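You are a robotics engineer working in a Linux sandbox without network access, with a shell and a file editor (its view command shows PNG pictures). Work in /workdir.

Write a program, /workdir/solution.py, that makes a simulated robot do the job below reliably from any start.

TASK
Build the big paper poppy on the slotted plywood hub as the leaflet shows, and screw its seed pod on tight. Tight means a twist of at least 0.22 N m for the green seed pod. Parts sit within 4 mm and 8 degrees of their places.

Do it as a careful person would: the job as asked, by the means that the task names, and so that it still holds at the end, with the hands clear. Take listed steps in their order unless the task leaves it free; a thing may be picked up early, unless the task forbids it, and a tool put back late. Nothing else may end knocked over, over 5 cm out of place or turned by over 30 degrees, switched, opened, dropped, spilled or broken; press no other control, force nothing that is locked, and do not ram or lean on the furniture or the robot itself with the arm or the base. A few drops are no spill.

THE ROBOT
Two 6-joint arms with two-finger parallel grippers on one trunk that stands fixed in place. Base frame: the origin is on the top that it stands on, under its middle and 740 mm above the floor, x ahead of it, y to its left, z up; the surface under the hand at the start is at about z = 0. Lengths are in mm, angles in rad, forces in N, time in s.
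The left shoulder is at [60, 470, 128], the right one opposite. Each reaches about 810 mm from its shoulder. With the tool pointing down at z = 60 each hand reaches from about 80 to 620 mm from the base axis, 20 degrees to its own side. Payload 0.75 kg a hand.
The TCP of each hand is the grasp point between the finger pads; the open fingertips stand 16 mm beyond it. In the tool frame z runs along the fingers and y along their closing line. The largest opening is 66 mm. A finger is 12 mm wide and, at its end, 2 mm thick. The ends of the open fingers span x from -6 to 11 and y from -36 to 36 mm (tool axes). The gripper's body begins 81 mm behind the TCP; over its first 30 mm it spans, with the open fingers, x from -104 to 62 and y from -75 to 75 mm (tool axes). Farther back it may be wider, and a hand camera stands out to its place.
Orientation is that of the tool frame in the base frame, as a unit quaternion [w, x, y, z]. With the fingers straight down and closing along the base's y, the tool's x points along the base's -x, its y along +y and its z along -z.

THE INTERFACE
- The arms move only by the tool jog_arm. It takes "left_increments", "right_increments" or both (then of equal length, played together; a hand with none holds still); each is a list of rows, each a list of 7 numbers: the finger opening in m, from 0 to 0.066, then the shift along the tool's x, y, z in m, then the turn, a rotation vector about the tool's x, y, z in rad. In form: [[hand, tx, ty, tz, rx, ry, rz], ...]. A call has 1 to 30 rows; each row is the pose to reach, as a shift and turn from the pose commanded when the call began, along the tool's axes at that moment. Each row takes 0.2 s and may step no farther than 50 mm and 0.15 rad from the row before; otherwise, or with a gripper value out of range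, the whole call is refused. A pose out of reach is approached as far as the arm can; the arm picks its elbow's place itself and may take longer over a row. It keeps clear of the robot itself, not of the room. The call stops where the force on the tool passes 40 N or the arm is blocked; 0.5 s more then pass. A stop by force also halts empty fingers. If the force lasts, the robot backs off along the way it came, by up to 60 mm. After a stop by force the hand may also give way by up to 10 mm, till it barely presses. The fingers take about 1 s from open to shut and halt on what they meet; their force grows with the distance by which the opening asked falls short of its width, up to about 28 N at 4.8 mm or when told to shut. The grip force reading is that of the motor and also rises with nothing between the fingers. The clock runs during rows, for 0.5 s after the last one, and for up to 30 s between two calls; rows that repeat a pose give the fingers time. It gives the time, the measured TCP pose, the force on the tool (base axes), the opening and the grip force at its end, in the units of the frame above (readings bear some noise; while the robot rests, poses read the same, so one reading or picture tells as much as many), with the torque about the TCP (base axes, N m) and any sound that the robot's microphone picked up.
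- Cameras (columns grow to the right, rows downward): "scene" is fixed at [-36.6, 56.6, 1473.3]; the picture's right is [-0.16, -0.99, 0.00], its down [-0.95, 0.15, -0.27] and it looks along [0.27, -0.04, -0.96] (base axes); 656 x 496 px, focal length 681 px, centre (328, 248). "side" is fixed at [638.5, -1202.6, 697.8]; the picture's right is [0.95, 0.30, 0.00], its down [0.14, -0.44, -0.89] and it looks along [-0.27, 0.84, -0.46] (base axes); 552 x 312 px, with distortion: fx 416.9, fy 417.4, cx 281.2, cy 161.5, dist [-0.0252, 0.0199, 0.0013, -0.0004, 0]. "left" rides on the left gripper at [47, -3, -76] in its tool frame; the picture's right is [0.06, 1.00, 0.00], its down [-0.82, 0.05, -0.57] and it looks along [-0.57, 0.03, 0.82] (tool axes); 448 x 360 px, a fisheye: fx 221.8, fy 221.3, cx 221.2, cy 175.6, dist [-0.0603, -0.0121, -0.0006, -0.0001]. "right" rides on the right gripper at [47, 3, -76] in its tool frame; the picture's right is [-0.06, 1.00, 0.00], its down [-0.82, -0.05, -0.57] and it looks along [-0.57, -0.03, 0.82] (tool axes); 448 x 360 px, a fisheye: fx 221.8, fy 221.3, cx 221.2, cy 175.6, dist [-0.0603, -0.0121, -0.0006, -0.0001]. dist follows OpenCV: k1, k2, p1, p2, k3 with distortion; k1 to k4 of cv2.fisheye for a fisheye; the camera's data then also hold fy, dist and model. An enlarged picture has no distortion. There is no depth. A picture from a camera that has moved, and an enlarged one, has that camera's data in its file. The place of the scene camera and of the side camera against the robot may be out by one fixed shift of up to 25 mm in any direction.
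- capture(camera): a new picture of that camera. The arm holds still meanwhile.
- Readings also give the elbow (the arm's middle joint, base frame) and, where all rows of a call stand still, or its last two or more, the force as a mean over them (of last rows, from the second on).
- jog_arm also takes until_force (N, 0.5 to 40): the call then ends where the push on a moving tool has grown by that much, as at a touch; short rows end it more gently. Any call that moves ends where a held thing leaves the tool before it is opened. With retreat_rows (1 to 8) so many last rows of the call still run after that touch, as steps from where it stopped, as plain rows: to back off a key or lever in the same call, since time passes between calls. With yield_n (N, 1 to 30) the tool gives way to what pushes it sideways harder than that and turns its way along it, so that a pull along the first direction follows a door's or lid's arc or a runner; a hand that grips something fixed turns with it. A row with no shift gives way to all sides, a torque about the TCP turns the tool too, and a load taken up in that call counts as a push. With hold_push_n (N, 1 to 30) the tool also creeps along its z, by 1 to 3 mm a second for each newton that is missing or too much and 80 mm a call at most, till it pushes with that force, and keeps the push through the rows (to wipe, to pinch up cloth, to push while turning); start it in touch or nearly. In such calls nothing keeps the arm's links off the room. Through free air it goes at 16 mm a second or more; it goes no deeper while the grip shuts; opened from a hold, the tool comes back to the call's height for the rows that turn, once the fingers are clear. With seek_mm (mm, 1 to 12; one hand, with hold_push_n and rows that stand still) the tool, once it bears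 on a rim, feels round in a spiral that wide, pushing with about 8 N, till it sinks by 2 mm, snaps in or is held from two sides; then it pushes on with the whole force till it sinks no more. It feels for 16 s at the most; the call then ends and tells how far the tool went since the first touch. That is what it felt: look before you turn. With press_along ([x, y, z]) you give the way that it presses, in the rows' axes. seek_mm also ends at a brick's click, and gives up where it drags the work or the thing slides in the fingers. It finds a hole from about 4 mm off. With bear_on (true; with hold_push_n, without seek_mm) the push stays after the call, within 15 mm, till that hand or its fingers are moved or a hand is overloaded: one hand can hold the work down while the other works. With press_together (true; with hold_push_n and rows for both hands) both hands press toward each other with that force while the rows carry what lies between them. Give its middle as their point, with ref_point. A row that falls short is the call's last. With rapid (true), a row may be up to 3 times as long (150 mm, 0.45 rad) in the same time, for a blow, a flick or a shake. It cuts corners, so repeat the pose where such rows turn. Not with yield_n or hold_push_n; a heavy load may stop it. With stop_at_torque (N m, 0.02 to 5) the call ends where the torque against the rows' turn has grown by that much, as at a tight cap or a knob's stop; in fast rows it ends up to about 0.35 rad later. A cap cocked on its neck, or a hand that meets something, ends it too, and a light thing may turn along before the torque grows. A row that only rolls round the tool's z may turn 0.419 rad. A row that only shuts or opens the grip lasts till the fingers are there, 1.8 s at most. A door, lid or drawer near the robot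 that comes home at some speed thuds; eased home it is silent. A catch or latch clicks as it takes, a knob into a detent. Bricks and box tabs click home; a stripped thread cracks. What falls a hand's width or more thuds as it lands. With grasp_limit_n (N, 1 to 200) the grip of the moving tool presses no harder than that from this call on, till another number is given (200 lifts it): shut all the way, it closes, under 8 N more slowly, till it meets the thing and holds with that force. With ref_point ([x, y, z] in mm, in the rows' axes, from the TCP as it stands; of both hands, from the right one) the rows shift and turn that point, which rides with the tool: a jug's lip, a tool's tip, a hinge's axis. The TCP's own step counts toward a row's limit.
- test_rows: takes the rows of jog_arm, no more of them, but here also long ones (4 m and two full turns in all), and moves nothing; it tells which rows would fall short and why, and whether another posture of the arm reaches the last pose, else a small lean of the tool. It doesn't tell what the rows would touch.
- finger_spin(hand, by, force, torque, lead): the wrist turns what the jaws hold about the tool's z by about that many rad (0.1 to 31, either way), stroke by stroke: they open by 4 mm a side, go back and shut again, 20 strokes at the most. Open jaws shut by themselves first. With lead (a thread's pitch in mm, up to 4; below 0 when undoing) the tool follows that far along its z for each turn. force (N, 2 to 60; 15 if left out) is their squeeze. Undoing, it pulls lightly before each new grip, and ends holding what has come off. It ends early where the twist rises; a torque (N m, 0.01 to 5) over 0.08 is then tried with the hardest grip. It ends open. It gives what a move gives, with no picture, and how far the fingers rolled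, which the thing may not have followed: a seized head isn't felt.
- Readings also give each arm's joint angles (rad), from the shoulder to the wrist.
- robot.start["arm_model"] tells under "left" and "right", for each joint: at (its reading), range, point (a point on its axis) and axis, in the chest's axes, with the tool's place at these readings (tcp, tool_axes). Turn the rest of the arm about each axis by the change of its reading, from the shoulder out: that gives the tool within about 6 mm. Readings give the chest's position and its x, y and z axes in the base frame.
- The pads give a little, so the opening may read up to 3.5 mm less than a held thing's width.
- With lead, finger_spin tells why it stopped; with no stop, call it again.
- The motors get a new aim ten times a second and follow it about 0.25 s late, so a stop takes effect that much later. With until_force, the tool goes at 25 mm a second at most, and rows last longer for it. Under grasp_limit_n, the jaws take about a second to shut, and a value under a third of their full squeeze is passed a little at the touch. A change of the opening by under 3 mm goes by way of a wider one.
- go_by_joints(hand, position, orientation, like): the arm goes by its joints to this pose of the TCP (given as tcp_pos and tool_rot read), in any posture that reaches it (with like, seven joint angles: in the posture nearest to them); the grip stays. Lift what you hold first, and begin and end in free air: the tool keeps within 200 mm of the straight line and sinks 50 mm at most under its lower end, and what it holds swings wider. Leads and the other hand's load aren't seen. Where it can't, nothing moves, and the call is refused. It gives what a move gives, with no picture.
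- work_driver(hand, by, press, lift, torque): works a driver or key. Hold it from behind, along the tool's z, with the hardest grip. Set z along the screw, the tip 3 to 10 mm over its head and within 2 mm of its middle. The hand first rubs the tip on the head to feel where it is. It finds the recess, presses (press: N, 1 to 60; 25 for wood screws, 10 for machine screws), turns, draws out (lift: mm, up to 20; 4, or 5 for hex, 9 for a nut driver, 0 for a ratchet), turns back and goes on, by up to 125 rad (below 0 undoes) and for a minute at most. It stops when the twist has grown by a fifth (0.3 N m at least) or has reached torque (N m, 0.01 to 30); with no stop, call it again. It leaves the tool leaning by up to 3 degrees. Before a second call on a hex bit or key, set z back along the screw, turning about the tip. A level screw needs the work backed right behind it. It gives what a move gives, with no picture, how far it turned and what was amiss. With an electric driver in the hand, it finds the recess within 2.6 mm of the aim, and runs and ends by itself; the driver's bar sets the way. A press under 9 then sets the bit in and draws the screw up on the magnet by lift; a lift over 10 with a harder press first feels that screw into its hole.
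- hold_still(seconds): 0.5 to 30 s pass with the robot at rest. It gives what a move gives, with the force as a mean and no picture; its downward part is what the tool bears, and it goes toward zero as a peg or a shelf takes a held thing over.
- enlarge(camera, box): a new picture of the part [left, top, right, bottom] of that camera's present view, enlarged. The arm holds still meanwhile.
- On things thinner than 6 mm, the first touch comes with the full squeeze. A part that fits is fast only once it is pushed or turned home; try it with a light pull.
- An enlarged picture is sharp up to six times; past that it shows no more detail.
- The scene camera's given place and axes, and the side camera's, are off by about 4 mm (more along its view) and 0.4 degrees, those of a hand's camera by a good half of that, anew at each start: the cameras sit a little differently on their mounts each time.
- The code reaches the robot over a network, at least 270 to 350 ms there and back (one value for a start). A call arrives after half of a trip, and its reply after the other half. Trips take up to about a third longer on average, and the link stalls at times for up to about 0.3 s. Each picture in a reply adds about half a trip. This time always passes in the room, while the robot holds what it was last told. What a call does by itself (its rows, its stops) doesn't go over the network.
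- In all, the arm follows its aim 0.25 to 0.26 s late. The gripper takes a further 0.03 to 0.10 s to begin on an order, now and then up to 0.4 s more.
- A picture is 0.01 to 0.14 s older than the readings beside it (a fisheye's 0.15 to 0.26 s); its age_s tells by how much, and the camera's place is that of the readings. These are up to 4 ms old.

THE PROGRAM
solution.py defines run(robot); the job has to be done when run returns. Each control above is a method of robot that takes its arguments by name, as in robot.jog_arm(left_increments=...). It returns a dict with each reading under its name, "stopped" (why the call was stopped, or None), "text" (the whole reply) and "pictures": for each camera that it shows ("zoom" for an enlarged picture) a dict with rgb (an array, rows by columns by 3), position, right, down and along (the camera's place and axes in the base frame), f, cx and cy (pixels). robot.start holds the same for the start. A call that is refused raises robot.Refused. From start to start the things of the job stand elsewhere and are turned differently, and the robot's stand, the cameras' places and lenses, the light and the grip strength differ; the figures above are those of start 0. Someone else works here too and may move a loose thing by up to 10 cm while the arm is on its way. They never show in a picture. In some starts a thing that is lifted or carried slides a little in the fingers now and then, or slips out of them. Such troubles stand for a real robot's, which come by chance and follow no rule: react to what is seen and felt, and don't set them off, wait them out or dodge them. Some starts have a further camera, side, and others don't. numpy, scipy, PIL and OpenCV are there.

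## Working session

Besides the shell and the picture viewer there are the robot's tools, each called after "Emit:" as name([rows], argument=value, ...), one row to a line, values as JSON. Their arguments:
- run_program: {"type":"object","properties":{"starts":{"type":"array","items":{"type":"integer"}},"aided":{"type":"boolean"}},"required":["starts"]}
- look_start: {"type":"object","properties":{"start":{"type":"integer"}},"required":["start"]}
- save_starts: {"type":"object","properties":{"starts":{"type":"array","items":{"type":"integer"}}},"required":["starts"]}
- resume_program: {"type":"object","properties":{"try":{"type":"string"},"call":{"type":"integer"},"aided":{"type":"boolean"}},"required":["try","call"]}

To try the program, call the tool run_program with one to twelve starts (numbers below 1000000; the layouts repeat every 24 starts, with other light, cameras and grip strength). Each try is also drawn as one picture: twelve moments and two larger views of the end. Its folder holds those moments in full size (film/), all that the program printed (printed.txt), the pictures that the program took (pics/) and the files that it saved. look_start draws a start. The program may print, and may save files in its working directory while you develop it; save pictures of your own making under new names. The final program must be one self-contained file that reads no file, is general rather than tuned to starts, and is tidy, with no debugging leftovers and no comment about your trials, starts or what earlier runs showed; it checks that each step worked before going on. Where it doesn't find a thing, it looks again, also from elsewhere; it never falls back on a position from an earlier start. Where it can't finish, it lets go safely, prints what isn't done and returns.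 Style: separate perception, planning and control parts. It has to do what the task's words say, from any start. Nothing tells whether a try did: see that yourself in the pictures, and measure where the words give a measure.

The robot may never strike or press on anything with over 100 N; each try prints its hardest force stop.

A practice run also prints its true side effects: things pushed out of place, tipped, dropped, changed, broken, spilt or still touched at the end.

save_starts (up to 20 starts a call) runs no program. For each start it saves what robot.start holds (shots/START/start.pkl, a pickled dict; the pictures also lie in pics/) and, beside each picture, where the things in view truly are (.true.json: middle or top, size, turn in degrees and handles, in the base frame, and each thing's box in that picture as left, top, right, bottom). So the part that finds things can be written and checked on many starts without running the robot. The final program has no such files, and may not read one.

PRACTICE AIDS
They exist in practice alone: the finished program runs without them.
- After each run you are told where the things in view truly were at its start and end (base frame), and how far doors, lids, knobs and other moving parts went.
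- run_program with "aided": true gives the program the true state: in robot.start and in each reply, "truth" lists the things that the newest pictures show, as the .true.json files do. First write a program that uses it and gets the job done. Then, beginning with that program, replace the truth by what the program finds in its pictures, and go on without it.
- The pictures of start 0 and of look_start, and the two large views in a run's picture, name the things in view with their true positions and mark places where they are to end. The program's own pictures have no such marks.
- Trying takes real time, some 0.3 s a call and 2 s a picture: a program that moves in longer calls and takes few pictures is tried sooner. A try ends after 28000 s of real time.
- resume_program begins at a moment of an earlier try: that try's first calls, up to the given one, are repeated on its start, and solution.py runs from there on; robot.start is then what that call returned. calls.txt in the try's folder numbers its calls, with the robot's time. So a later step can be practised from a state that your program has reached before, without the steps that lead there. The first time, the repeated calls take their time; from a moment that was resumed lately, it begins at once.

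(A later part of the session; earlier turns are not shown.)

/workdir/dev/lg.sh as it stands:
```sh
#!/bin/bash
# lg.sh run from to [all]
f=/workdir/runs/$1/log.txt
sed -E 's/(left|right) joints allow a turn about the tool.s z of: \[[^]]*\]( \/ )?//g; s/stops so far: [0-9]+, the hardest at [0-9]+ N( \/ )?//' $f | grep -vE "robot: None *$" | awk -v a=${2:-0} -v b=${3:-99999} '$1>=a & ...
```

```bash
cd /workdir/dev; ./lg.sh 041_start54 1000 1120 all | grep -v close_in| cut -c1-170 | head -40; echo; ./lg.sh 042_start49 | grep -E "PLAN|PRINT|inspected|confirm|tip|SURVEY" | awk '!/missing \[.small/ || NR%5==0' | cut -c1-190 | head -50
```

```text
1002 STEP call 529 fitted ['0', '1', '2', '3', '4', '5', '6', '7']
1012 SURVEY 1 missing ['ring'] hub [348.1 -6.4 0.9 | yaw 43.5 tilt 0.0] p[135 -89   0]
1012 SURVEY 2 missing [] hub [348.1 -6.4 0.9 | yaw 43.5 tilt 0.0] p[135 -89   0] r[298 -22  39]
1020     f002_sight_round sh0.35/34 [295.5 -18.5 39.3 | yaw 43.5 tilt 0.0] d (0.0 0.0 0.0 deg, 1.76 -1.77 0.36 mm)
1020   inspected [289.6 -20.5 47.2 | yaw 43.5 tilt 25.3] T[290.0 -20.0 49.0 | yaw -105.0 tilt 0.0]
1020 PLAN fit right ring [289.6 -20.5 47.2 | yaw 43.5 tilt 25.3]->ring [348.1 -6.4 38.9 | yaw -16.5 tilt 0.0] cost 0.6 lean 0
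1026     f003_pick_up sh0.99/95 [290.4 -21.6 51.8 | yaw 43.5 tilt 25.3] d (0.0 0.0 -0.0 deg, -1.82 -0.21 4.37 mm)
1034   sink [296.1 -21.3  71.9] [0.9 1.1 0.1]
1035   gap 52.90 32.80
1039    robot: stopped in row 6 (right hand): the held thing left the tool; the commanded pose is now the measured one 
1042 PRINT Setback: the right arm stopped: stopped in row 6 (right hand): the held thing left the tool; the commanded pose is now the measured one.
1043 STEP call 548 fitted ['0', '1', '2', '3', '4', '5', '6', '7']
1055 SURVEY 3 missing ['ring'] hub [348.1 -6.4 0.9 | yaw 43.5 tilt 0.0] p[135 -89   0]
1055 SURVEY 4 missing [] hub [348.1 -6.4 0.9 | yaw 43.5 tilt 0.0] p[135 -89   0] r[309 -36  39]
1063     f005_sight_round sh0.42/40 [308.7 -34.0 33.4 | yaw 43.5 tilt 0.0] d (0.0 0.0 -0.0 deg, 2.51 -0.07 -5.56 mm)
1063   inspected [302.6 -37.9 48.5 | yaw 68.3 tilt 24.8] T[303.0 -36.0 44.0 | yaw -92.0 tilt 0.0]
1063 PLAN fit left ring [302.6 -37.9 48.5 | yaw 68.3 tilt 24.8]->ring [348.1 -6.4 38.9 | yaw 43.5 tilt 0.0] cost 1.0 lean 10
1081     f006_pick_up sh0.83/91 [303.2 -37.2 45.6 | yaw 68.3 tilt 24.8] d (0.0 -0.0 -0.0 deg, 1.69 -1.09 -2.31 mm)
1091   sink [311.7 -34.9  64.2] [0.3 0.5 2. ]
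1093   gap 52.60 32.60
1099     f007_held (-0.3 2.6 0.0 deg, -2.95 0.16 -0.83 mm)
1099   grip True (-0.4 2.4 0.2 deg, -3.48 0.12 -0.33 mm) T[345.0 -4.0 88.0 | yaw -116.0 tilt 0.0] [346.4 -7.2 87.9 | yaw 43.6 tilt 3.0]
1099     f008_sight_flower sh0.92/171 [348.4 -6.5 0.3 | yaw 43.8 tilt 0.5] d (0.1 -0.5 0.4 deg, 0.17 -0.31 -0.59 mm)
1099   offset [-2.1  1.5 49.1] kin [-2.   0.9 49.5]
1105     f009_sight_flower sh0.85/141 [348.3 -6.5 0.2 | yaw 43.9 tilt 0.4] d (-0.1 -0.4 0.1 deg, -0.11 0.08 -0.10 mm)
1105   offset [-0.1  0.2 24.4] kin [-0.   0.2 24.8]
1108   sink [-0.4  0.  15.4] [-0.8 -0.2  1.7]
1112   bear_down [-1.1  1.   0. ] [ 1.9 -3.2  6.3]
1113   bear_down [-0.8  1.3 -0.1] [-0.1  1.5  5.2]
1113   let go [-0.8  1.3 -0.1] [-0.1  1.5  5.2]
1117     f010_sight_flower sh0.93/137 [348.5 -6.7 0.3 | yaw 43.8 tilt 0.4] d (0.0 -0.4 -0.0 deg, 0.04 -0.21 0.02 mm)
1117     f011_sight_fitted sh0.61/70 [348.2 -5.5 39.7 | yaw 43.8 tilt 0.4] d (-0.3 0.3 -0.0 deg, 0.60 0.96 1.43 mm)
1117   confirm ring (-0.3 0.3 -0.0 deg, 0.60 0.96 1.43 mm) T[346.0 -4.0 39.0 | yaw -116.0 tilt 0.0]
1117 STEP call 584 fitted ['0', '1', '2', '3', '4', '5', '6', '7', 'ring']

1902 SURVEY 1 missing [] hub [368.9 -65.1 1.4 | yaw 40.9 tilt 0.0] r[ 135 -187    0] p[179 -95   0] s[532   0   4]
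1902 PLAN adopt right small [396.8 -67.1 5.4 | yaw -4.1 tilt 3.7]->7 [396.8 -67.1 5.4 | yaw -4.1 tilt 0.0] cost 0.3 lean 12
1910   confirm 7 (-0.7 3.1 -0.4 deg, -0.38 -0.01 -4.16 mm) T[394.2 -65.7 16.7 | yaw -8.0 tilt 31.0]
1921 SURVEY 2 missing [] hub [368.1 -65.2 0.8 | yaw 40.9 tilt 0.0] r[ 135 -187    0] p[179 -95   0] s[532   0   4]
1937 PRINT Setback: a small petal isn't where it was.
1983 SURVEY 7 missing ['small'] hub [368.1 -65.2 0.8 | yaw 40.9 tilt 0.0] r[ 135 -187    0] p[ 168 -112    0]
2032 SURVEY 11 missing [] hub [368.1 -65.2 0.8 | yaw 40.9 tilt 0.0] r[ 135 -187    0] p[181 -95   0] s[397 -66   4]
2058 PRINT Setback: a small petal isn't where it was.
2106 SURVEY 16 missing ['small'] hub [368.1 -65.2 0.8 | yaw 40.9 tilt 0.0] r[ 135 -187    0] p[181 -95   0]
2167 SURVEY 21 missing ['small'] hub [368.1 -65.2 0.8 | yaw 40.9 tilt 0.0] r[ 135 -187    0] p[181 -95   0]
2214 PLAN tip right hub [368.1 -65.2 0.8 | yaw 40.9 tilt 0.0]->None [523.7 -613.4 177.6 | yaw -81.0 tilt 80.0] cost 1.3 lean 0
2219   inspected [368.6 -64.9 0.6 | yaw 40.9 tilt 0.0] T[369.0 -66.0 0.0 | yaw -49.0 tilt 0.0]
2219 PLAN tip right hub [368.6 -64.9 0.6 | yaw 40.9 tilt 0.0]->None [523.7 -613.4 177.6 | yaw -81.0 tilt 80.0] cost 1.3 lean 0
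2248   tip (14.5 25.1 95.2 deg, -1.37 1.55 2.75 mm) 6.80 [-0.9 -0.2  0.7] [ 0.1  0.1 -0. ]
2259   tip (14.5 24.5 95.8 deg, -1.39 1.56 -2.75 mm) 6.80 [ 3.5  1.4 -3.9] [ 0.2 -0.   0. ]
2270   tip (14.4 24.6 95.3 deg, -1.39 1.56 2.74 mm) 6.80 [-3.5 -0.6 -1.5] [0.  0.1 0. ]
2274   tip (-10.5 21.5 68.2 deg, -0.04 1.59 2.75 mm) 6.80 [ 1.2 -0.5 -3.9] [-0.  0.  0.]
2300 SURVEY 26 missing [] hub [368.3 -65.4 1.3 | yaw 40.8 tilt 0.0] r[ 135 -187    0] p[181 -95   0] s[ 408 -516    4]
2300 PLAN fit right small [408.0 -516.0 3.9 | yaw 147.0 tilt 41.0]->1 [370.3 -37.5 5.3 | yaw 85.8 tilt 0.0] cost 1.9 lean 20
2309   inspected [408.6 -507.7 12.0 | yaw 158.3 tilt 46.3] T[413.8 -499.0 13.7 | yaw 160.0 tilt 47.0]
2309 PLAN fit right small [408.6 -507.7 12.0 | yaw 158.3 tilt 46.3]->1 [370.3 -37.5 5.3 | yaw 85.8 tilt 0.0] cost 1.5 lean 12
2363   confirm 1 (-0.4 0.2 0.7 deg, 0.05 0.09 1.30 mm) T[370.8 -39.4 5.6 | yaw 86.0 tilt 4.0]
2373 SURVEY 27 missing [] hub [368.3 -66.1 1.2 | yaw 40.4 tilt 0.0] r[ 135 -187    0] p[181 -95   0]
2373 PLAN fit right ring [135.2 -187.1 0.0 | yaw 0.0 tilt 0.0]->ring [368.3 -66.1 39.2 | yaw -49.6 tilt 0.0] cost 0.0 lean 0
2380   inspected [135.5 -186.1 1.5 | yaw -0.0 tilt 0.0] T[136.0 -186.0 0.0 | yaw 6.0 tilt 0.0]
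2380 PLAN fit right ring [135.5 -186.1 1.5 | yaw -0.0 tilt 0.0]->ring [368.3 -66.1 39.2 | yaw -49.6 tilt 0.0] cost 0.0 lean 0
2425   confirm ring (-0.5 0.5 0.0 deg, 0.51 1.03 2.25 mm) T[369.0 -66.0 39.0 | yaw -43.0 tilt 0.0]
2435 SURVEY 28 missing [] hub [368.4 -66.3 0.7 | yaw 40.6 tilt 0.0] p[181 -95   0]
2435 PLAN fit right pod [181.1 -94.6 0.0 | yaw 0.0 tilt 0.0]->pod [368.4 -66.3 50.7 | yaw -79.4 tilt 0.0] cost 0.0 lean 0
2443   inspected [177.7 -94.3 1.0 | yaw -0.0 tilt 0.0] T[178.0 -94.0 0.0 | yaw -97.0 tilt 0.0]
2443 PLAN fit right pod [177.7 -94.3 1.0 | yaw -0.0 tilt 0.0]->pod [368.4 -66.3 50.7 | yaw -79.4 tilt 0.0] cost 0.0 lean 0
2474   confirm pod (-1.0 0.4 -0.0 deg, -0.15 0.36 8.27 mm) T[370.0 -65.0 58.0 | yaw -176.0 tilt 0.0]
2483 SURVEY 29 missing [] hub [369.7 -64.5 0.9 | yaw 41.1 tilt 0.0]
2483 PRINT dev limit
```

```bash
cd /workdir/dev; wc -l src/*.py; cat build.sh; cat hooks.py
```

```text
   327 src/10_base.py
   308 src/20_vision.py
   222 src/24_search.py
    84 src/26_rig.py
   129 src/28_world.py
   140 src/29_sight.py
   593 src/30_planning.py
   250 src/40_control.py
   557 src/50_job.py
  2610 total
#!/bin/bash
# build.sh [extra files...]  -> ../solution.py
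cd /workdir/dev; cat src/*.py "$@" > ../solution.py; python3 -m py_compile ../solution.py && wc -l ../solution.py; date


# ---------------------------------------------------------------- dev-only tracing
import traceback
_B=[None];_K=[0];_VIEWS=[]
def clock():
    return max(a.reply.get('clock',0) for a in _B[0].arms.values()) if _B[0] else 0
def fmt(x):
    if isinstance(x,Fit): return 'sh%.2f/%d'%(x.share,x.count)
    if isinstance(x,np.ndarray): return P(x) if x.shape==(4,4) else D(x) if x.shape==(6,) else str(x.round(1))
    if isinstance(x,(float,np.floating)): return '%.2f'%x
    return str(x)
_LOG=[]
def log(*a):
    with open('log.txt','a') as f: f.write('%4d '%clock()+' '.join(map(fmt,a))+'\n')
_TRUTH=[[]]
class Spy:
    def __init__(s,r,start=None): s._r=r;s.start=start or r.start;s.Refused=r.Refused;s.n=0
    def __getattr__(s,n):
        f=getattr(s._r,n)
        def g(**k):
            r=f(**k);s.n+=1
            if r.get('truth'): _TRUTH[0]=truth_things(r)
            extra=[l for l in r.get('text','').split('\n') if l and not l.startswith(('left_','right_','chest','clock','stops so far')) and 'joints allow' not in l and (not r.get('stopped') or r['stopped'] not in l)]
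            if n in('jog_arm','go_by_joints') and (r.get('stopped') or extra): log('   robot:',str(r.get('stopped'))[:130],' / '.join(extra)[:260])
            return r
        return g
def nearest_truth(kind,pose):
    c=[truth_pose(t) for t in _TRUTH[0] if kind in t['name'] and 'board' not in t['name']]
    if not c: return ''
    b=min(c,key=lambda q:distance(q,pose));return 'T'+P(b)
_refine=refine
_Q=[False]
def refine(view,outline,pose,doubt,reach):
    if _Q[0]: return _refine(view,outline,pose,doubt,reach)
    f=_refine(view,outline,pose,doubt,reach);_K[0]+=1;who=sys._getframe(1).f_code.co_name;who2=sys._getframe(2).f_code.co_name
    name='f%03d_%s'%(_K[0],who2 if who.startswith(('fit_petal','fit_supp')) else who)
    draw(view,name,[(outline,pose,(0,255,255)),(outline,f.pose,(255,0,255))]);log('   ',name,f,P(f.pose),'d',difference(pose,f.pose));return f
import sys
def wrap_method(cls,name,after=None,before=None):
    f=getattr(cls,name)
    def g(self,*a,**k):
        if before: before(self,*a,**k)
        r=f(self,*a,**k)
        if after: after(self,r,*a,**k)
        return r
    setattr(cls,name,g)
def mv(m): return 'None' if m is None else '%s %s %s %s->%s %s cost %.1f lean %.0f'%(m.action,m.side,m.part.kind,P(m.part.pose),m.place,P(m.goal),m.cost,np.degrees(np.arccos(-m.grasp.tool[2,2])))
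wrap_method(Planner,'adopting',lambda s,r,p:log('PLAN',mv(r)))
wrap_method(Builder,'is_allowed',lambda s,r,m:r or log('  not allowed'))
wrap_method(Planner,'next_move',lambda s,r:log('PLAN',mv(r)))
wrap_method(Planner,'onward',lambda s,r,m,g:log('  onward',None if r is None else (r.place,r.goal[:2,3].round()),'grip',difference(inverse(m.grasp.tool),g)))
wrap_method(Builder,'inspect',lambda s,r,a,p,*x:log('  inspected',P(p.pose),nearest_truth(p.kind,p.pose)))
wrap_method(Builder,'measure_seat',lambda s,r,a:log('  offset',r,'kin',s.offset(a)))
wrap_method(Builder,'measure_grip',lambda s,r,a:log('  grip',r,difference(inverse(s.move.grasp.tool),s.grip),nearest_truth(s.move.part.kind,a.pose@s.grip),P(a.pose@s.grip)))
wrap_method(Builder,'measure_pod',lambda s,r,a,h:log('  pod height',r,P(s.world.hub.pose),nearest_truth('pod',a.pose)))
wrap_method(Arm,'roll',lambda s,r,a,*x,**k:log('  roll',a,x,k,'stopped',r,'j6',s.angles[5],'Mz',s.moment[2],s.force,'z',s.pose[2,3]) if k or abs(a)<.3 else 0)
_sl=sight_loose
def dump(name,*things):
    class Pk(pickle.Pickler):
        def persistent_id(s,o): return o.__name__ if isinstance(o,type) and globals().get(o.__name__) is o and o.__name__ not in('Counter','Rotation') else None
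    with open(name,'wb') as f: Pk(f).dump(things)
def sight_loose(view,world,part):
    v=copy.copy(view);v.rgb=v.rgb.astype(np.float16);_K[0]+=1;dump('loose%03d.pkl'%_K[0],v,world,part,_TRUTH[0])
    return _sl(view,world,part)
_sh=sight_held
def sight_held(view,kind,grip,roughly):
    v=copy.copy(view);v.rgb=v.rgb.astype(np.float16);dump('held%03d.pkl'%_K[0],v,kind,grip,roughly,_TRUTH[0])
    _Q[0]=True;r=_sh(view,kind,grip,roughly);_Q[0]=False;_K[0]+=1
    draw(view,'f%03d_held'%_K[0],[(OUTLINES[kind],view.tool@grip,(0,255,255))]+([(OUTLINES[kind],view.tool@r,(255,0,255))] if r is not None else []))
    log('    f%03d_held'%_K[0],None if r is None else difference(grip,r));return r
_sf=sight_fitted
def sight_fitted(view,world,place,*a):
    r=_sf(view,world,place,*a);h=world.hub.pose@RESTING[place][1]
    if not a: log('  confirm',place,None if r is None else difference(h,r),nearest_truth(RESTING[place][0],h))
    return r
wrap_method(Builder,'let_go',lambda s,r,a:0,lambda s,a:log('  let go',s.offset(a) if s.move.place is not None else '',a.force))
wrap_method(Arm,'grip',lambda s,r,o:log('  gap',s.gap,s.reply[s.side+'_gripper_force']) if o==0 else 0)
wrap_method(Rig,'calibrate',lambda s,r,h:log('CAL',r[0],r[1],*[(s.joint_errors[x]/DEG).round(1).tolist() for x in SIDES],nearest_truth('hub',r[0])))
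def _held(s,tag): 
    b=_B[0];log('  '+tag,b.offset(s) if b.grip is not None and b.move.place is not None else s.pose[:3,3],s.force)
for _n in('sink','seek','bear_down'): wrap_method(Arm,_n,lambda s,r,*a,_n=_n,**k:_held(s,_n))
_ci=Arm.close_in
def close_in(self,goal,point,within,tries=5):
    ms=[];send=self.send
    def spy(c): send(c);ms.append((carry(self.pose,point)-carry(goal,point)).round(1).tolist())
    self.send=spy
    try: _ci(self,goal,point,within,tries)
    finally: del self.send
    log('  close_in',*ms)
Arm.close_in=close_in
_S=[0]
def _rev(s,r,view):
    _S[0]+=1
    if s.missing():
        v=copy.copy(view);v.rgb=v.rgb.astype(np.float16);dump('survey%03d.pkl'%_S[0],v,s,_TRUTH[0])
    c=Chart(view,World.LOW,World.HIGH);parts=[s.hub]*(s.hub is not None)+s.loose
    items=[(s.figure(p),p.pose) for p in parts]+[(board_figure(b.half),b.pose) for b in s.boards]+([([Patch(leaflet_face(),'card',True)],s.leaflet)] if s.leaflet is not None else [])
    Image.fromarray(chart_image(c.material,c,items)).save('s%02d.png'%_S[0]);log('SURVEY',_S[0],'missing',s.missing(),'hub',s.hub.pose if s.hub else None,*[p.kind[0]+str(p.pose[:3,3].round().astype(int)) for p in s.loose][:3])
wrap_method(World,'review',_rev)
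def snapshot(b):
    robot=b.robot;holders=[b,b.eyes,*b.arms.values()]
    for h in holders: h.robot=None
    rep={s:a.reply for s,a in b.arms.items()}
    for a in b.arms.values(): a.reply={k:v for k,v in a.reply.items() if k!='pictures'}
    def plainify(o):
        if isinstance(o,(Builder,Rig,World,Planner,Eyes,Arm,Kinematics,Part,Board)): return None
    import io
    class Pk(pickle.Pickler):
        def persistent_id(s,o): return o.__name__ if isinstance(o,type) and globals().get(o.__name__) is o and o.__name__ not in('Counter','Rotation') else None
    try:
        with open('state%04d.pkl'%(robot.n+_N0[0]),'wb') as f: Pk(f).dump((b,robot.start))
    except Exception as e: log('snapshot failed',e)
    for h in holders: h.robot=robot
    log('STEP call',robot.n+_N0[0],'fitted',sorted(map(str,b.world.fitted)))
def restore(path):
    class Up(pickle.Unpickler):
        def persistent_load(s,n): return globals()[n]
    return Up(open(path,'rb')).load()
_N0=[0]
_SB=[0];_T0=[0];LIMIT=1900
def _limit(b):
    _SB[0]+=1
    if _SB[0]>=5 and not RESUME or _SB[0]>=8: b.recover_limit=True
wrap_method(Builder,'recover',lambda s,r:_limit(s))
def _before(b):
    snapshot(b)
    if getattr(b,'recover_limit',0) and not RESUME or clock()-_T0[0]>(750 if RESUME else LIMIT): raise RuntimeError('dev limit')
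wrap_method(Builder,'step',None,_before)
_print=print
def print(*a): _print('%d'%clock(),*a);log('PRINT',*a)
RESUME=['/workdir/runs/040_start54/state0529.pkl','/workdir/runs/040_start49/state0683.pkl']
def run(robot):
    try:
        if RESUME:
            def off(f):
                b=restore(f)[0];return abs(max(a.reply.get('clock',0) for a in b.arms.values())-robot.start['clock'])
            path=min(RESUME,key=off)
            b,start=restore(path);spy=Spy(robot,start);_N0[0]=int(path[-8:-4]);_B[0]=b;_T0[0]=clock()
            w=b.world
            if not hasattr(w,'phantoms'):
                w.phantoms=[]
                for a in b.arms.values(): a.kin.refused=[]
            if not hasattr(w,'table'): w.table=w.LOW+w.PITCH*cv2.convexHull(cv2.findNonZero(w.ground.astype(np.uint8)))[:,0]
            if not hasattr(b.planner,'shifts'):
                b.planner.shifts=Counter()
                for a in b.arms.values(): a.kin.refused=[]
            for h in [b,b.eyes,*b.arms.values()]: h.robot=spy
            b.work()
        else:
            b=Builder(Spy(robot));_B[0]=b;b.build()
        print(b.report())
    except Exception:
        print(traceback.format_exc()[-700:] if 'dev limit' not in traceback.format_exc()[-40:] else 'dev limit')

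_follow=Arm.follow
def follow(self,targets,*a,**k):
    if len(targets)==4 and sys._getframe(1).f_code.co_name=='tip_out':
        for t in targets:
            _follow(self,[t]);self.robot.capture(camera=self.side);log('  tip',self.angles,self.gap,self.force,self.moment)
    else: _follow(self,targets,*a,**k)
Arm.follow=follow
_screw=Builder.screw
def screw(self):
    if NO_SCREW: raise RuntimeError('dev limit')
    _screw(self)
Builder.screw=screw
NO_SCREW=bool(RESUME)
```

```bash
cd /workdir/dev; cat src/50_job.py
```

```text
# ======================================================================================
# The job
# ======================================================================================

NAMES = {"large": "large petal", "small": "small petal", "ring": "stamen ring", "pod": "seed pod", "hub": "hub"}

# The heights above its seat at which a part meets the rim, has surely gone in and is home, and the force for that.
Entry = namedtuple("Entry", "rim inside home force")
ENTRIES = {"large": Entry(16.0, 12.5, 2.0, 10), "small": Entry(16.0, 12.5, 2.0, 10),
           "ring": Entry(22.0, 18.5, 2.0, 4), "pod": Entry(10.0, 9.0, 9.0, 4)}


class Builder:
    """Looks, plans one move, makes it and checks it, until the poppy is built."""

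    CALIBRATION_VIEWS = ((0.0, 0.5, 120), (1.3, 0.3, 150), (-1.3, 0.15, 110), (2.5, 0.2, 110))  # roll, lean, reach
    LOOKOUTS = ((130, 150), (330, 150), (230, 420), (480, 380), (250, 580), (30, 250))
    HALF_STROKE, POD_OPENING = 2.75, 48.0
    SEATING_TWIST, FINAL_TWIST = 0.16, 0.28  # N m; the job asks for 0.22

    def __init__(self, robot):
        self.robot, self.rig, self.world = robot, Rig(robot.start), World()
        self.planner, self.eyes = Planner(self.rig, self.world), Eyes(robot, self.rig)
        self.arms = {side: Arm(robot, self.rig, side) for side in SIDES}
        self.calibrated, self.tight = False, False
        self.twist, self.idle_twists = 0.0, [0.1]  # what the pod has borne, and the readings while it ran free
        self.move, self.grip = None, None  # the move under way, and its part's pose in the tool's axes while held

    # ---- getting about

    def travel(self, arm, angles):
        """Take a free route to a posture, with the other arm out of the way."""
        for other in self.arms.values():
            if other is not arm and angles is not PARKED[arm.side]:
                self.park(other)
        load = self.move.part if arm.keeps_hold() else None
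        opening = arm.gap if load else max(arm.gap, arm.opening)
        width = arm.gap if load else min(arm.gap, arm.opening)
        arm.follow(self.planner.route(arm.side, arm.angles, angles, width, opening, load, self.grip))

    def hover(self, arm, tool, height=HOVER):
        opening = arm.gap if arm.keeps_hold() else max(arm.gap, arm.opening)
        self.travel(arm, self.planner.off_foot(arm.side, shift(z=height) @ tool, opening))

    def nearest_arm(self, part):
        return min(self.arms.values(), key=lambda arm: np.linalg.norm(arm.kin.shoulder - part.pose[:3, 3]))

    def park(self, arm):
        if abs(arm.angles[0] - PARKED[arm.side][0]) > 0.1:
            self.travel(arm, PARKED[arm.side])
            arm.resync()

    def go_and_look(self, arm, point, reach, roll=0.0, lean=0.0):
        angles = self.planner.viewpoint(arm.side, point, reach, roll, lean)
        if angles is None:
            raise Setback("there is no clear view")
        arm.opening = WIDE_OPEN
        self.travel(arm, angles)

    # ---- looking

    def scene_view(self):
        for arm in self.arms.values():
            self.park(arm)
        view = self.eyes.whole("scene")
        for arm in self.arms.values():
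            for hull in arm_hulls(arm.kin, arm.angles):
                view.cover(hull)
        view.cover(drum(POLE_FOOT, 0, 50))
        return view

    def survey(self):
        """Bring the world up to date from the scene camera, and hunt with the hands' cameras for what it misses."""
        view = self.scene_view()
        if not self.calibrated:
            self.world.hub, self.world.loose = None, []
        if not self.calibrated or any(has_moved(view, board_figure(board.half), board.pose) for board in self.world.boards):
            self.world.map_fixtures(view)
        self.world.review(view)
        if self.world.missing() and self.world.hub and self.calibrated:
            self.world.review(self.eyes.close_up("scene", self.world.hub.pose[:3, 3], FLOWER_RADIUS + 30))
        for (x, y), (side, sign) in itertools.product(self.LOOKOUTS, zip(SIDES, (1, -1))):
            if not self.world.missing() or (self.world.hub and not self.calibrated):
                return
            self.go_and_look(self.arms[side], np.array([x, sign * y, 0.0]), 260)
            self.world.review(self.eyes.from_hand(self.arms[side]))
        if self.world.hub is None:
            raise Setback("the hub is nowhere to be seen")

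    def calibrate(self):
        """Look at the hub from several sides with each hand, and find the rig's errors from that."""
        world, seen_in_scene = self.world, self.world.hub.pose
        self.rig.sightings = []
        for arm in self.arms.values():
            for roll, lean, reach in self.CALIBRATION_VIEWS:
                top = carry(world.hub.pose, (0, 0, HUB_TOP))
                self.go_and_look(arm, top, reach, roll, lean)
                view = self.eyes.from_hand(arm, top, 110)
                fit = sight_flower(view, world, 60, (0.1, 0.1, 0.1, 10, 10, 15))
                if fit:
                    self.rig.add_sighting(arm.side, view, fit)
            if sum(sighting[0] == arm.side for sighting in self.rig.sightings) < 3:
                raise Setback("the hub isn't where it was")
            world.hub.pose, misfit = self.rig.calibrate(world.hub.pose)
            if misfit > 8:
                raise Setback("the views of the hub disagree")
        if has_moved(self.scene_view(), world.figure(world.hub), seen_in_scene):
            raise Setback("the hub was moved while it was being measured")
        self.rig.scene_shift += world.hub.pose[:3, 3] - seen_in_scene[:3, 3]
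        world.map_fixtures(self.scene_view())
        world.loose, self.calibrated = [], True

    def find_flower(self, arm, roll=0.0):
        """Go and take a close look at the flower; gives the view."""
        top = carry(self.world.hub.pose, (0, 0, HUB_TOP))
        self.go_and_look(arm, top, 150, roll)
        view = self.eyes.from_hand(arm, top, 130)
        self.measure_flower(view, 40)
        return view

    def measure_flower(self, view, reach):
        """Update the hub's pose from a view; it is looked for farther afield if it isn't within reach."""
        doubt = (0.004, 0.004, 0.05, 4, 4, 2)
        fit = sight_flower(view, self.world, reach, doubt) or sight_flower(view, self.world, 50, doubt)
        if fit is None:
            raise Setback("the hub isn't where it was")
        self.world.hub.pose = frame(rot_z(heading(fit.pose)), fit.pose[:3, 3])

    def inspect(self, arm, part, roll=0.0):
        """Take a close look at a part."""
        if part.kind == "hub":
            self.find_flower(arm, roll)
            return
        middle = carry(part.pose, CLOUDS[part.kind].mean(0) * (0.8, 1, 1))
        best = None
        for reach, turn, radius in ((135, 0.0, 110 if part.kind in BLADES else 70), (190, -1.2, 200), (135, 1.2, 110)):
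            self.go_and_look(arm, middle, reach, roll + np.copysign(1, roll) * turn)
            fit = sight_loose(self.eyes.from_hand(arm, middle, radius), self.world, part)
            if fit and (best is None or fit.share > best.share):
                best, part.pose = fit, fit.pose
                middle = carry(part.pose, CLOUDS[part.kind].mean(0) * (0.8, 1, 1))
            if best and best.share > 0.75:
                break
        if best is None:
            self.world.forget(part)
            self.world.phantoms.append(part)
            raise Setback(f"a {NAMES[part.kind]} isn't where it was")

    def measure_grip(self, arm):
        """See how the held part sits in the fingers; tells whether it could be made out."""
        kind = self.move.part.kind
        looks = [((35, 0, 30), 75, True), ((4, 0, 14), 42, False)] if kind in BLADES else [((0, 0, 14), 42, True)]
        for point, radius, roughly in looks:
            view = self.eyes.from_hand(arm, carry(arm.pose @ self.grip, point), radius)
            grip = sight_held(view, kind, self.grip, roughly)
            if grip is None:
                return not roughly
            self.grip = grip
        return True

    # ---- picking up and putting down

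    def pick_up(self, arm, part, grasp):
        petal = part.kind in BLADES
        arm.opening = WIDE_OPEN if petal else grasp.opening
        self.hover(arm, part.pose @ grasp.tool)
        if part.kind == "hub":
            self.measure_flower(self.eyes.from_hand(arm, part.pose[:3, 3], 100), 6)
        else:
            view = self.eyes.from_hand(arm, carry(part.pose, (25, 0, 25) if petal else (0, 0, 8)), 70 if petal else 48)
            doubt = (0.04, 0.04, 0.03, 2, 2, 2) if petal else (LEVEL, LEVEL, LEVEL, 2, 2, 1.5)
            fit = refine(view, resting_outline(part.kind, part.pose), part.pose, doubt, 3)
            if fit.share < 0.75:
                anew = sight_loose(view, self.world, part)
                fit = anew if anew and anew.share > fit.share + 0.05 else fit
            change = difference(part.pose, fit.pose) if petal else np.r_[0, 0, 0, fit.pose[:3, 3] - part.pose[:3, 3]]
            part.pose = fit.pose if petal else frame(part.pose[:3, :3], fit.pose[:3, 3])
            if fit.share < 0.6 or np.linalg.norm(change[:3]) > 12 * DEG or np.linalg.norm(change[3:]) > 15:
                raise Setback(f"the {NAMES[part.kind]} has moved")
        tool, clear = part.pose @ grasp.tool, 18.0
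        if part.kind in ("ring", "pod"):
            clear = carry(part.pose, CLOUDS[part.kind])[:, 2].max() + 5 - carry(tool, (PAD_X, 0, FINGER_TIP))[2]
        arm.opening = grasp.opening
        if arm.kin.foot_room(self.rig.angles_for(arm.side, tool), arm.gap) < 25:
            arm.grip(grasp.opening)
        self.come_down(arm, tool, clear, (PAD_X, 0, 12))
        if not arm.seize(grasp.width):
            raise Setback(f"the fingers missed the {NAMES[part.kind]}")
        self.grip = inverse(arm.pose) @ part.pose
        self.grip[1, 3] -= carry(self.grip, carry(grasp.tool, (PAD_X, 0, 12)))[1]
        aside = self.planner.way_out(part)
        if aside.any():
            arm.glide(shift(*aside + 3 * UP) @ arm.pose, 3)
        arm.rise(HOVER, 8)

    def come_down(self, arm, tool, clear, point):
        """Line a point of the tool up at a clear height above a pose, and sink onto that pose."""
        arm.glide(shift(z=clear + 12) @ tool)
        arm.close_in(shift(z=clear) @ tool, point, 1.1)
        arm.sink(arm.pose[2, 3] - tool[2, 3], 5)
        if arm.pose[2, 3] - tool[2, 3] > 6:
            raise Setback("the fingers have landed on something")

    def let_go(self, arm):
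        part, pose = self.move.part, arm.pose @ self.grip
        arm.grip(self.move.grasp.opening)
        part.pose, self.grip = pose, None
        arm.rise(HOVER + 5, 8)

    def put_down(self, arm):
        self.hover(arm, self.move.goal @ inverse(self.grip))
        if self.move.part.kind != "hub" and self.measure_grip(arm) and not self.planner.onward(self.move, self.grip):
            self.move = self.planner.giving_up(self.move, self.grip)
            self.hover(arm, self.move.goal @ inverse(self.grip))
        tool = self.move.goal @ inverse(self.grip)
        arm.glide(shift(z=22) @ tool)
        arm.close_in(shift(z=11) @ tool, (0, 0, 0), 3.0, 2)
        arm.sink(arm.pose[2, 3] - tool[2, 3] + 1.5)
        self.let_go(arm)
        self.move.part.pose = self.move.goal
        self.planner.shifts[self.move.part.kind] += 1

    def turn_over(self, arm):
        """Let the held part go in the attitude from which it comes to rest the right way up; it has to be found anew."""
        tool = self.move.goal @ inverse(self.grip)
        self.hover(arm, tool)
        arm.glide(shift(z=3) @ tool, 8)
        self.let_go(arm)
        self.world.forget(self.move.part)

    def tip_out(self, arm):
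        """Hold the flower on edge and roll it right round, so that what lies in it slides off; then set it back."""
        tool = self.move.goal @ inverse(self.grip)
        upright, tipped = (self.rig.angles_for(arm.side, pose)[:5] for pose in (frame(DOWN, tool[:3, 3]), tool))
        end = np.copysign(self.HALF_STROKE, arm.angles[5])
        self.travel(arm, np.r_[upright, end])
        arm.follow([np.r_[tipped, end], np.r_[tipped, -end], np.r_[tipped, end], np.r_[upright, end]])
        self.move = self.move._replace(goal=self.move.part.pose)
        self.world.loose = [part for part in self.world.loose if part not in self.planner.fallen()]
        self.put_down(arm)

    def push(self, arm):
        """Push a lying petal toward the move's goal, and see that it has gone along."""
        part, grasp, start = self.move.part, self.move.grasp, self.move.part.pose
        arm.grip(grasp.opening)
        self.hover(arm, start @ grasp.tool)
        self.come_down(arm, start @ grasp.tool, 24, (PAD_X, 0, FINGER_TIP))
        arm.glide(self.move.goal @ grasp.tool, 4)
        arm.rise(HOVER, 8)
        part.pose = self.move.goal
        self.inspect(arm, part)
        tip = BLADES[part.kind].tip
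        if np.linalg.norm(carry(part.pose, tip) - carry(start, tip)) < 12:
            raise Setback(f"the {NAMES[part.kind]} hasn't followed the push")

    # ---- fitting

    def seat_pose(self):
        """The held part's pose when it is home; ring and pod keep the turn that was planned."""
        kind, pose = PLACES[self.move.place]
        seat = self.world.hub.pose @ pose
        return seat if kind in BLADES else frame(self.move.goal[:3, :3], seat[:3, 3])

    def offset(self, arm):
        """Where the held part is, seen from its seat."""
        return (inverse(self.seat_pose()) @ arm.pose @ self.grip)[:3, 3]

    def measure_seat(self, arm):
        """Measure the hub past the held part; gives the part's offset from its seat."""
        between = (carry(self.world.hub.pose, (0, 0, HUB_TOP)) + (arm.pose @ self.grip)[:3, 3]) / 2
        view = self.eyes.from_hand(arm, between, 72)
        cover_part(view, self.move.part.kind, view.tool @ self.grip)
        self.measure_flower(view, 3)
        return (inverse(self.seat_pose()) @ view.tool @ self.grip)[:3, 3]

    def approach(self, arm):
        """Carry the held part to the flower, measure both, and plan anew if either has shifted.

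        A peg is measured outward of its slot, where it doesn't merge with the slot's dark mouth.
        """
        kind = self.move.part.kind
        for attempt in range(4):
            tool = self.seat_pose() @ inverse(self.grip)
            self.hover(arm, self.seat_pose() @ shift(x=20 * (kind in BLADES)) @ inverse(self.grip),
                       ENTRIES[kind].rim + 26 + 10 * attempt)
            if not self.measure_grip(arm):
                continue
            self.measure_seat(arm)
            change = difference(tool, self.seat_pose() @ inverse(self.grip))
            if np.linalg.norm(change[:3]) < 4 * DEG and np.linalg.norm(change[3:]) < 6:
                return
            move = self.planner.onward(self.move, self.grip)
            if move is None:
                break
            self.move = move
        raise Setback(f"the {NAMES[kind]} can't be fitted as it sits in the fingers")

    def line_up(self, arm, height):
        """Bring the held part to a height straight above its seat."""
        arm.glide(shift(z=height + 16) @ self.seat_pose() @ inverse(self.grip))
        for within in (0.8, 0.8, 1.6, 2.0, 2.4):
            arm.close_in(shift(z=height) @ self.seat_pose() @ inverse(self.grip), self.grip[:3, 3], 0.6)
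            if np.linalg.norm(self.measure_seat(arm)[:2]) < within:
                return
        raise Setback(f"the {NAMES[self.move.part.kind]} can't be lined up")

    def fit_in(self, arm):
        """Lower the held part into its slot or onto the stud, and press it home."""
        kind = self.move.part.kind
        entry = ENTRIES[kind]
        for _ in range(3):
            self.approach(arm)
            self.line_up(arm, entry.rim + 4)
            arm.sink(self.offset(arm)[2] - entry.rim + 8)
            if self.offset(arm)[2] > entry.inside:
                arm.seek(4, 8)
            if self.offset(arm)[2] <= entry.inside:
                break
            arm.rise(24, 6)
        else:
            raise Setback(f"the {NAMES[kind]} won't go in")
        if kind != "pod":
            with contextlib.suppress(Setback):
                arm.glide(shift(z=-self.offset(arm)[2]) @ arm.pose, 3, learn=False)
                for _ in range(4):
                    before = self.offset(arm)[2]
                    arm.bear_down(entry.force)
                    if before - self.offset(arm)[2] < 0.5 and self.offset(arm)[2] < entry.home:
                        break
        self.let_go(arm)

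    def press_home(self, arm, pose):
        """Press on a peg's head with the shut fingertips."""
        tool = frame(arm.pose[:3, :3], carry(pose, (0, 0, PEG_HEIGHT))) @ shift(-PAD_X, 0, -FINGER_TIP)
        arm.grip(0)
        self.come_down(arm, shift(z=1) @ tool, 6, (PAD_X, 0, FINGER_TIP))
        for _ in range(4):
            arm.bear_down(18)
        arm.rise(HOVER - 10, 8)
        arm.grip(self.move.grasp.opening)

    def confirm(self, arm):
        """See that the part just let go sits in its place, and only then count it as fitted."""
        world, part, place = self.world, self.move.part, self.move.place
        world.fitted.add(place)
        world.loose.remove(part)
        seen, above, middle = None, arm.angles, carry(world.hub.pose @ PLACES[place][1], (0, 0, 20))
        for attempt in range(4):
            with contextlib.suppress(Setback):
                if seen is not None and part.kind in BLADES:
                    self.travel(arm, above)
                    self.press_home(arm, seen)
                elif attempt:
                    self.go_and_look(arm, middle, 130, above[5] + (-1) ** attempt * 0.4 * attempt)
                seen, view = None, self.eyes.from_hand(arm, middle, 85)
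                self.measure_flower(view, 6)
                seen = sight_fitted(view, world, place)
                if seen is not None and is_home(place, inverse(world.hub.pose) @ seen):
                    return
        world.fitted.remove(place)
        (world.phantoms if seen is None else world.loose).append(part if seen is None else Part(part.kind, seen))
        raise Setback(f"the {NAMES[part.kind]} doesn't sit right")

    # ---- screwing

    def measure_pod(self, arm, height):
        """Measure the flower, and how far the pod stands above its seat."""
        view = self.eyes.from_hand(arm, carry(self.world.hub.pose, (0, 0, 45)), 54)
        self.measure_flower(view, 6)
        pose = sight_fitted(view, self.world, "pod", height)
        if pose is None:
            raise Setback("the seed pod isn't on the stud")
        return carry(inverse(self.world.hub.pose @ PLACES["pod"][1]), pose[:3, 3])[2]

    def over_pod(self, arm, height):
        """The tool's pose with the pod on its roll axis and the wrist wound back."""
        pod = carry(self.world.hub.pose @ PLACES["pod"][1], (0, 0, height))
        angles = self.rig.angles_for(arm.side, frame(DOWN, pod + (FINGER_TIP + 13) * UP))
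        angles[5] = -self.HALF_STROKE
        return self.rig.tool(arm.side, angles)

    def stroke(self, arm, height):
        """Turn the pod on by one stroke, bearing on it so that the hub stays put; tells whether it came to a stop."""
        if not arm.seize(2 * POD_RADIUS - 2):
            raise Setback("the fingers missed the seed pod")
        arm.bear_down(6 if height > POD_TRAVEL - 2 else 12)
        rate = 0.4 if height > 2.6 else 0.1
        stopped = any(arm.roll(self.HALF_STROKE, rate, THREAD_PITCH, stop_at_torque=self.SEATING_TWIST) for _ in range(2))
        self.idle_twists += [abs(arm.moment[2])] * (not stopped)
        arm.relax()
        return stopped

    def tighten(self, arm):
        """Twist the seated pod, bearing on it harder each time that the hub gives way first."""
        for force in (12, 14, 16, 18, 21, 24):
            arm.bear_down(force)
            arm.roll(0.16, 0.03)
            twist = abs(arm.moment[2]) - np.percentile(self.idle_twists, 75)
            tips = carry(inverse(self.world.hub.pose @ PLACES["pod"][1]), carry(arm.pose, (0, 0, FINGER_TIP)))
            if tips[2] < 2 or not arm.keeps_hold():
                break
            self.twist = max(self.twist, twist)
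            if self.twist >= self.FINAL_TWIST:
                break
        arm.relax()

    def screw(self):
        """Turn the pod down stroke by stroke until it is seated and tight."""
        arm = self.nearest_arm(self.world.hub)
        self.twist = 0.0
        self.find_flower(arm)
        arm.opening = self.POD_OPENING
        self.hover(arm, self.over_pod(arm, POD_TRAVEL))
        heights = [self.measure_pod(arm, POD_TRAVEL / 2)]
        self.come_down(arm, self.over_pod(arm, heights[0]), POD_TOP - 4, (0, 0, 8))
        for _ in range(20):
            arm.close_in(self.over_pod(arm, heights[-1]), (0, 0, 8), 0.8, 4)
            stopped = self.stroke(arm, heights[-1])
            if stopped and heights[-1] < 3 and arm.angles[5] < self.HALF_STROKE - 0.7:
                self.tighten(arm)
            if stopped and heights[-1] >= 3:
                arm.roll(-self.HALF_STROKE - arm.angles[5], 0.3, THREAD_PITCH)
                arm.relax()
            arm.grip(self.POD_OPENING)
            arm.roll(-self.HALF_STROKE - arm.angles[5])
            arm.relax()
            heights.append(self.measure_pod(arm, heights[-1]))
            self.tight = self.twist >= self.FINAL_TWIST and heights[-1] < 2
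            if self.tight or (len(heights) > 4 and heights[-1] > POD_TRAVEL - 1.5):
                break
        arm.rise(HOVER + 10, 8)
        if not self.tight and heights[-1] > POD_TRAVEL - 1.5:
            self.world.fitted.remove("pod")
            self.world.loose.append(Part("pod", self.world.hub.pose @ PLACES["pod"][1] @ shift(z=heights[-1])))
        if not self.tight:
            raise Setback("the seed pod won't screw down")

    # ---- the whole

    def is_allowed(self, move):
        """Near an arm's own foot, ask the robot whether it allows a move's grasp with some margin."""
        arm, tool, opening = self.arms[move.side], move.part.pose @ move.grasp.tool, move.grasp.opening
        margin = Planner.DARING[-1] - self.planner.daring
        above, there, nearer = (self.rig.angles_for(arm.side, shift(*way) @ tool)
                                for way in (HOVER * UP, 0 * UP, -margin * unit(arm.kin.outward(tool[:3, 3]) + 0.6 * UP)))
        if arm.kin.foot_room(there, opening) > 70:
            return True
        arm.grip(opening)
        if arm.may_pass(self.planner.route(arm.side, arm.angles, above, opening, opening) + [there, nearer]):
            return True
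        arm.kin.refused.append((there, self.planner.daring))
        return False

    def settle_move(self):
        """Plan, look closely at what the plan rests on, and plan again, until the move's part has been seen."""
        inspected = []
        while True:
            placed_by_luck = [part for part in self.world.loose if self.world.place_of(part) is not None]
            doubtful = [part for part in self.planner.touching_flower() if part not in inspected]
            if placed_by_luck:
                return self.planner.adopting(placed_by_luck[0])
            move = self.move = None if doubtful else self.planner.next_move()
            if move is None:
                doubtful += [part for part in self.world.due() if part not in inspected]
                if not doubtful:
                    raise Setback("no arm can get on from here")
                self.inspect(self.nearest_arm(doubtful[0]), doubtful[0])
                inspected.append(doubtful[0])
            elif move.part not in inspected:
                self.inspect(self.arms[move.side], move.part, self.rig.angles_for(move.side, move.part.pose @ move.grasp.tool)[5])
                inspected.append(move.part)
            elif self.is_allowed(move):
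                return move

    def make_move(self):
        move = self.move = self.settle_move()
        arm = self.arms[move.side]
        if move.action == "adopt":
            self.hover(arm, move.goal @ move.grasp.tool, HOVER + 5)
        elif move.action == "push":
            self.push(arm)
        else:
            self.pick_up(arm, move.part, move.grasp)
            {"fit": self.fit_in, "shift": self.put_down, "turn": self.turn_over, "tip": self.tip_out}[move.action](arm)
        if move.place is not None:
            self.confirm(arm)
        self.move, self.world.phantoms = None, []

    def recover(self):
        """After a setback: set down what is still in the hand, and get the hands clear."""
        move = self.move
        if move is not None:
            self.planner.failures.update([move.part, move.place, (move.side, id(move.grasp.tool))])
        if self.grip is not None:
            arm = self.arms[move.side]
            with contextlib.suppress(Setback):
                if arm.keeps_hold():
                    arm.rise(20, 6)
                    self.move = self.planner.giving_up(move, self.grip)
                    self.put_down(arm)
            if self.grip is not None:
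                arm.holding = None
                if arm.gap > 3:
                    arm.touch_down(arm.pose[2, 3] - 25)
                self.world.forget(move.part)
        self.move, self.grip = None, None
        for arm in self.arms.values():
            with contextlib.suppress(Setback):
                if arm.opening == 0:
                    arm.grip(min(arm.gap + 16, WIDE_OPEN))
                if arm.pose[2, 3] < 120:
                    arm.rise(HOVER, 8)

    def step(self):
        self.survey()
        if not self.calibrated:
            self.calibrate()
        elif self.world.open_places():
            self.make_move()
        else:
            self.screw()

    def build(self):
        for arm in self.arms.values():
            arm.resync()
        self.world.map_fixtures(self.rig.view("scene", self.robot.start["pictures"]["scene"]))
        self.work()

    def work(self):
        patience = Counter({stage: 20 for stage in range(len(PLACES) + 1)})  # steps left for each stage of the flower
        while not self.tight and patience[len(self.world.fitted)] > 0:
            patience[len(self.world.fitted)] -= 1
            try:
                self.step()
            except Setback as setback:
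                print(f"Setback: {setback}.")
                patience[len(self.world.fitted)] -= 1
                self.recover()
        for arm in self.arms.values():
            with contextlib.suppress(Setback):
                self.park(arm)

    def report(self):
        left_out = Counter(NAMES[PLACES[place][0]] for place in self.world.open_places())
        undone = [f"{count} x {name} not fitted" for name, count in left_out.items()]
        undone += ["the seed pod is not screwed tight"] * (not self.tight)
        if undone:
            return "Not done: " + ", ".join(undone) + "."
        return f"The poppy is built, and its seed pod has borne a twist of {self.twist:.2f} N m."


def run(robot):
    builder = Builder(robot)
    builder.build()
    print(builder.report())
```

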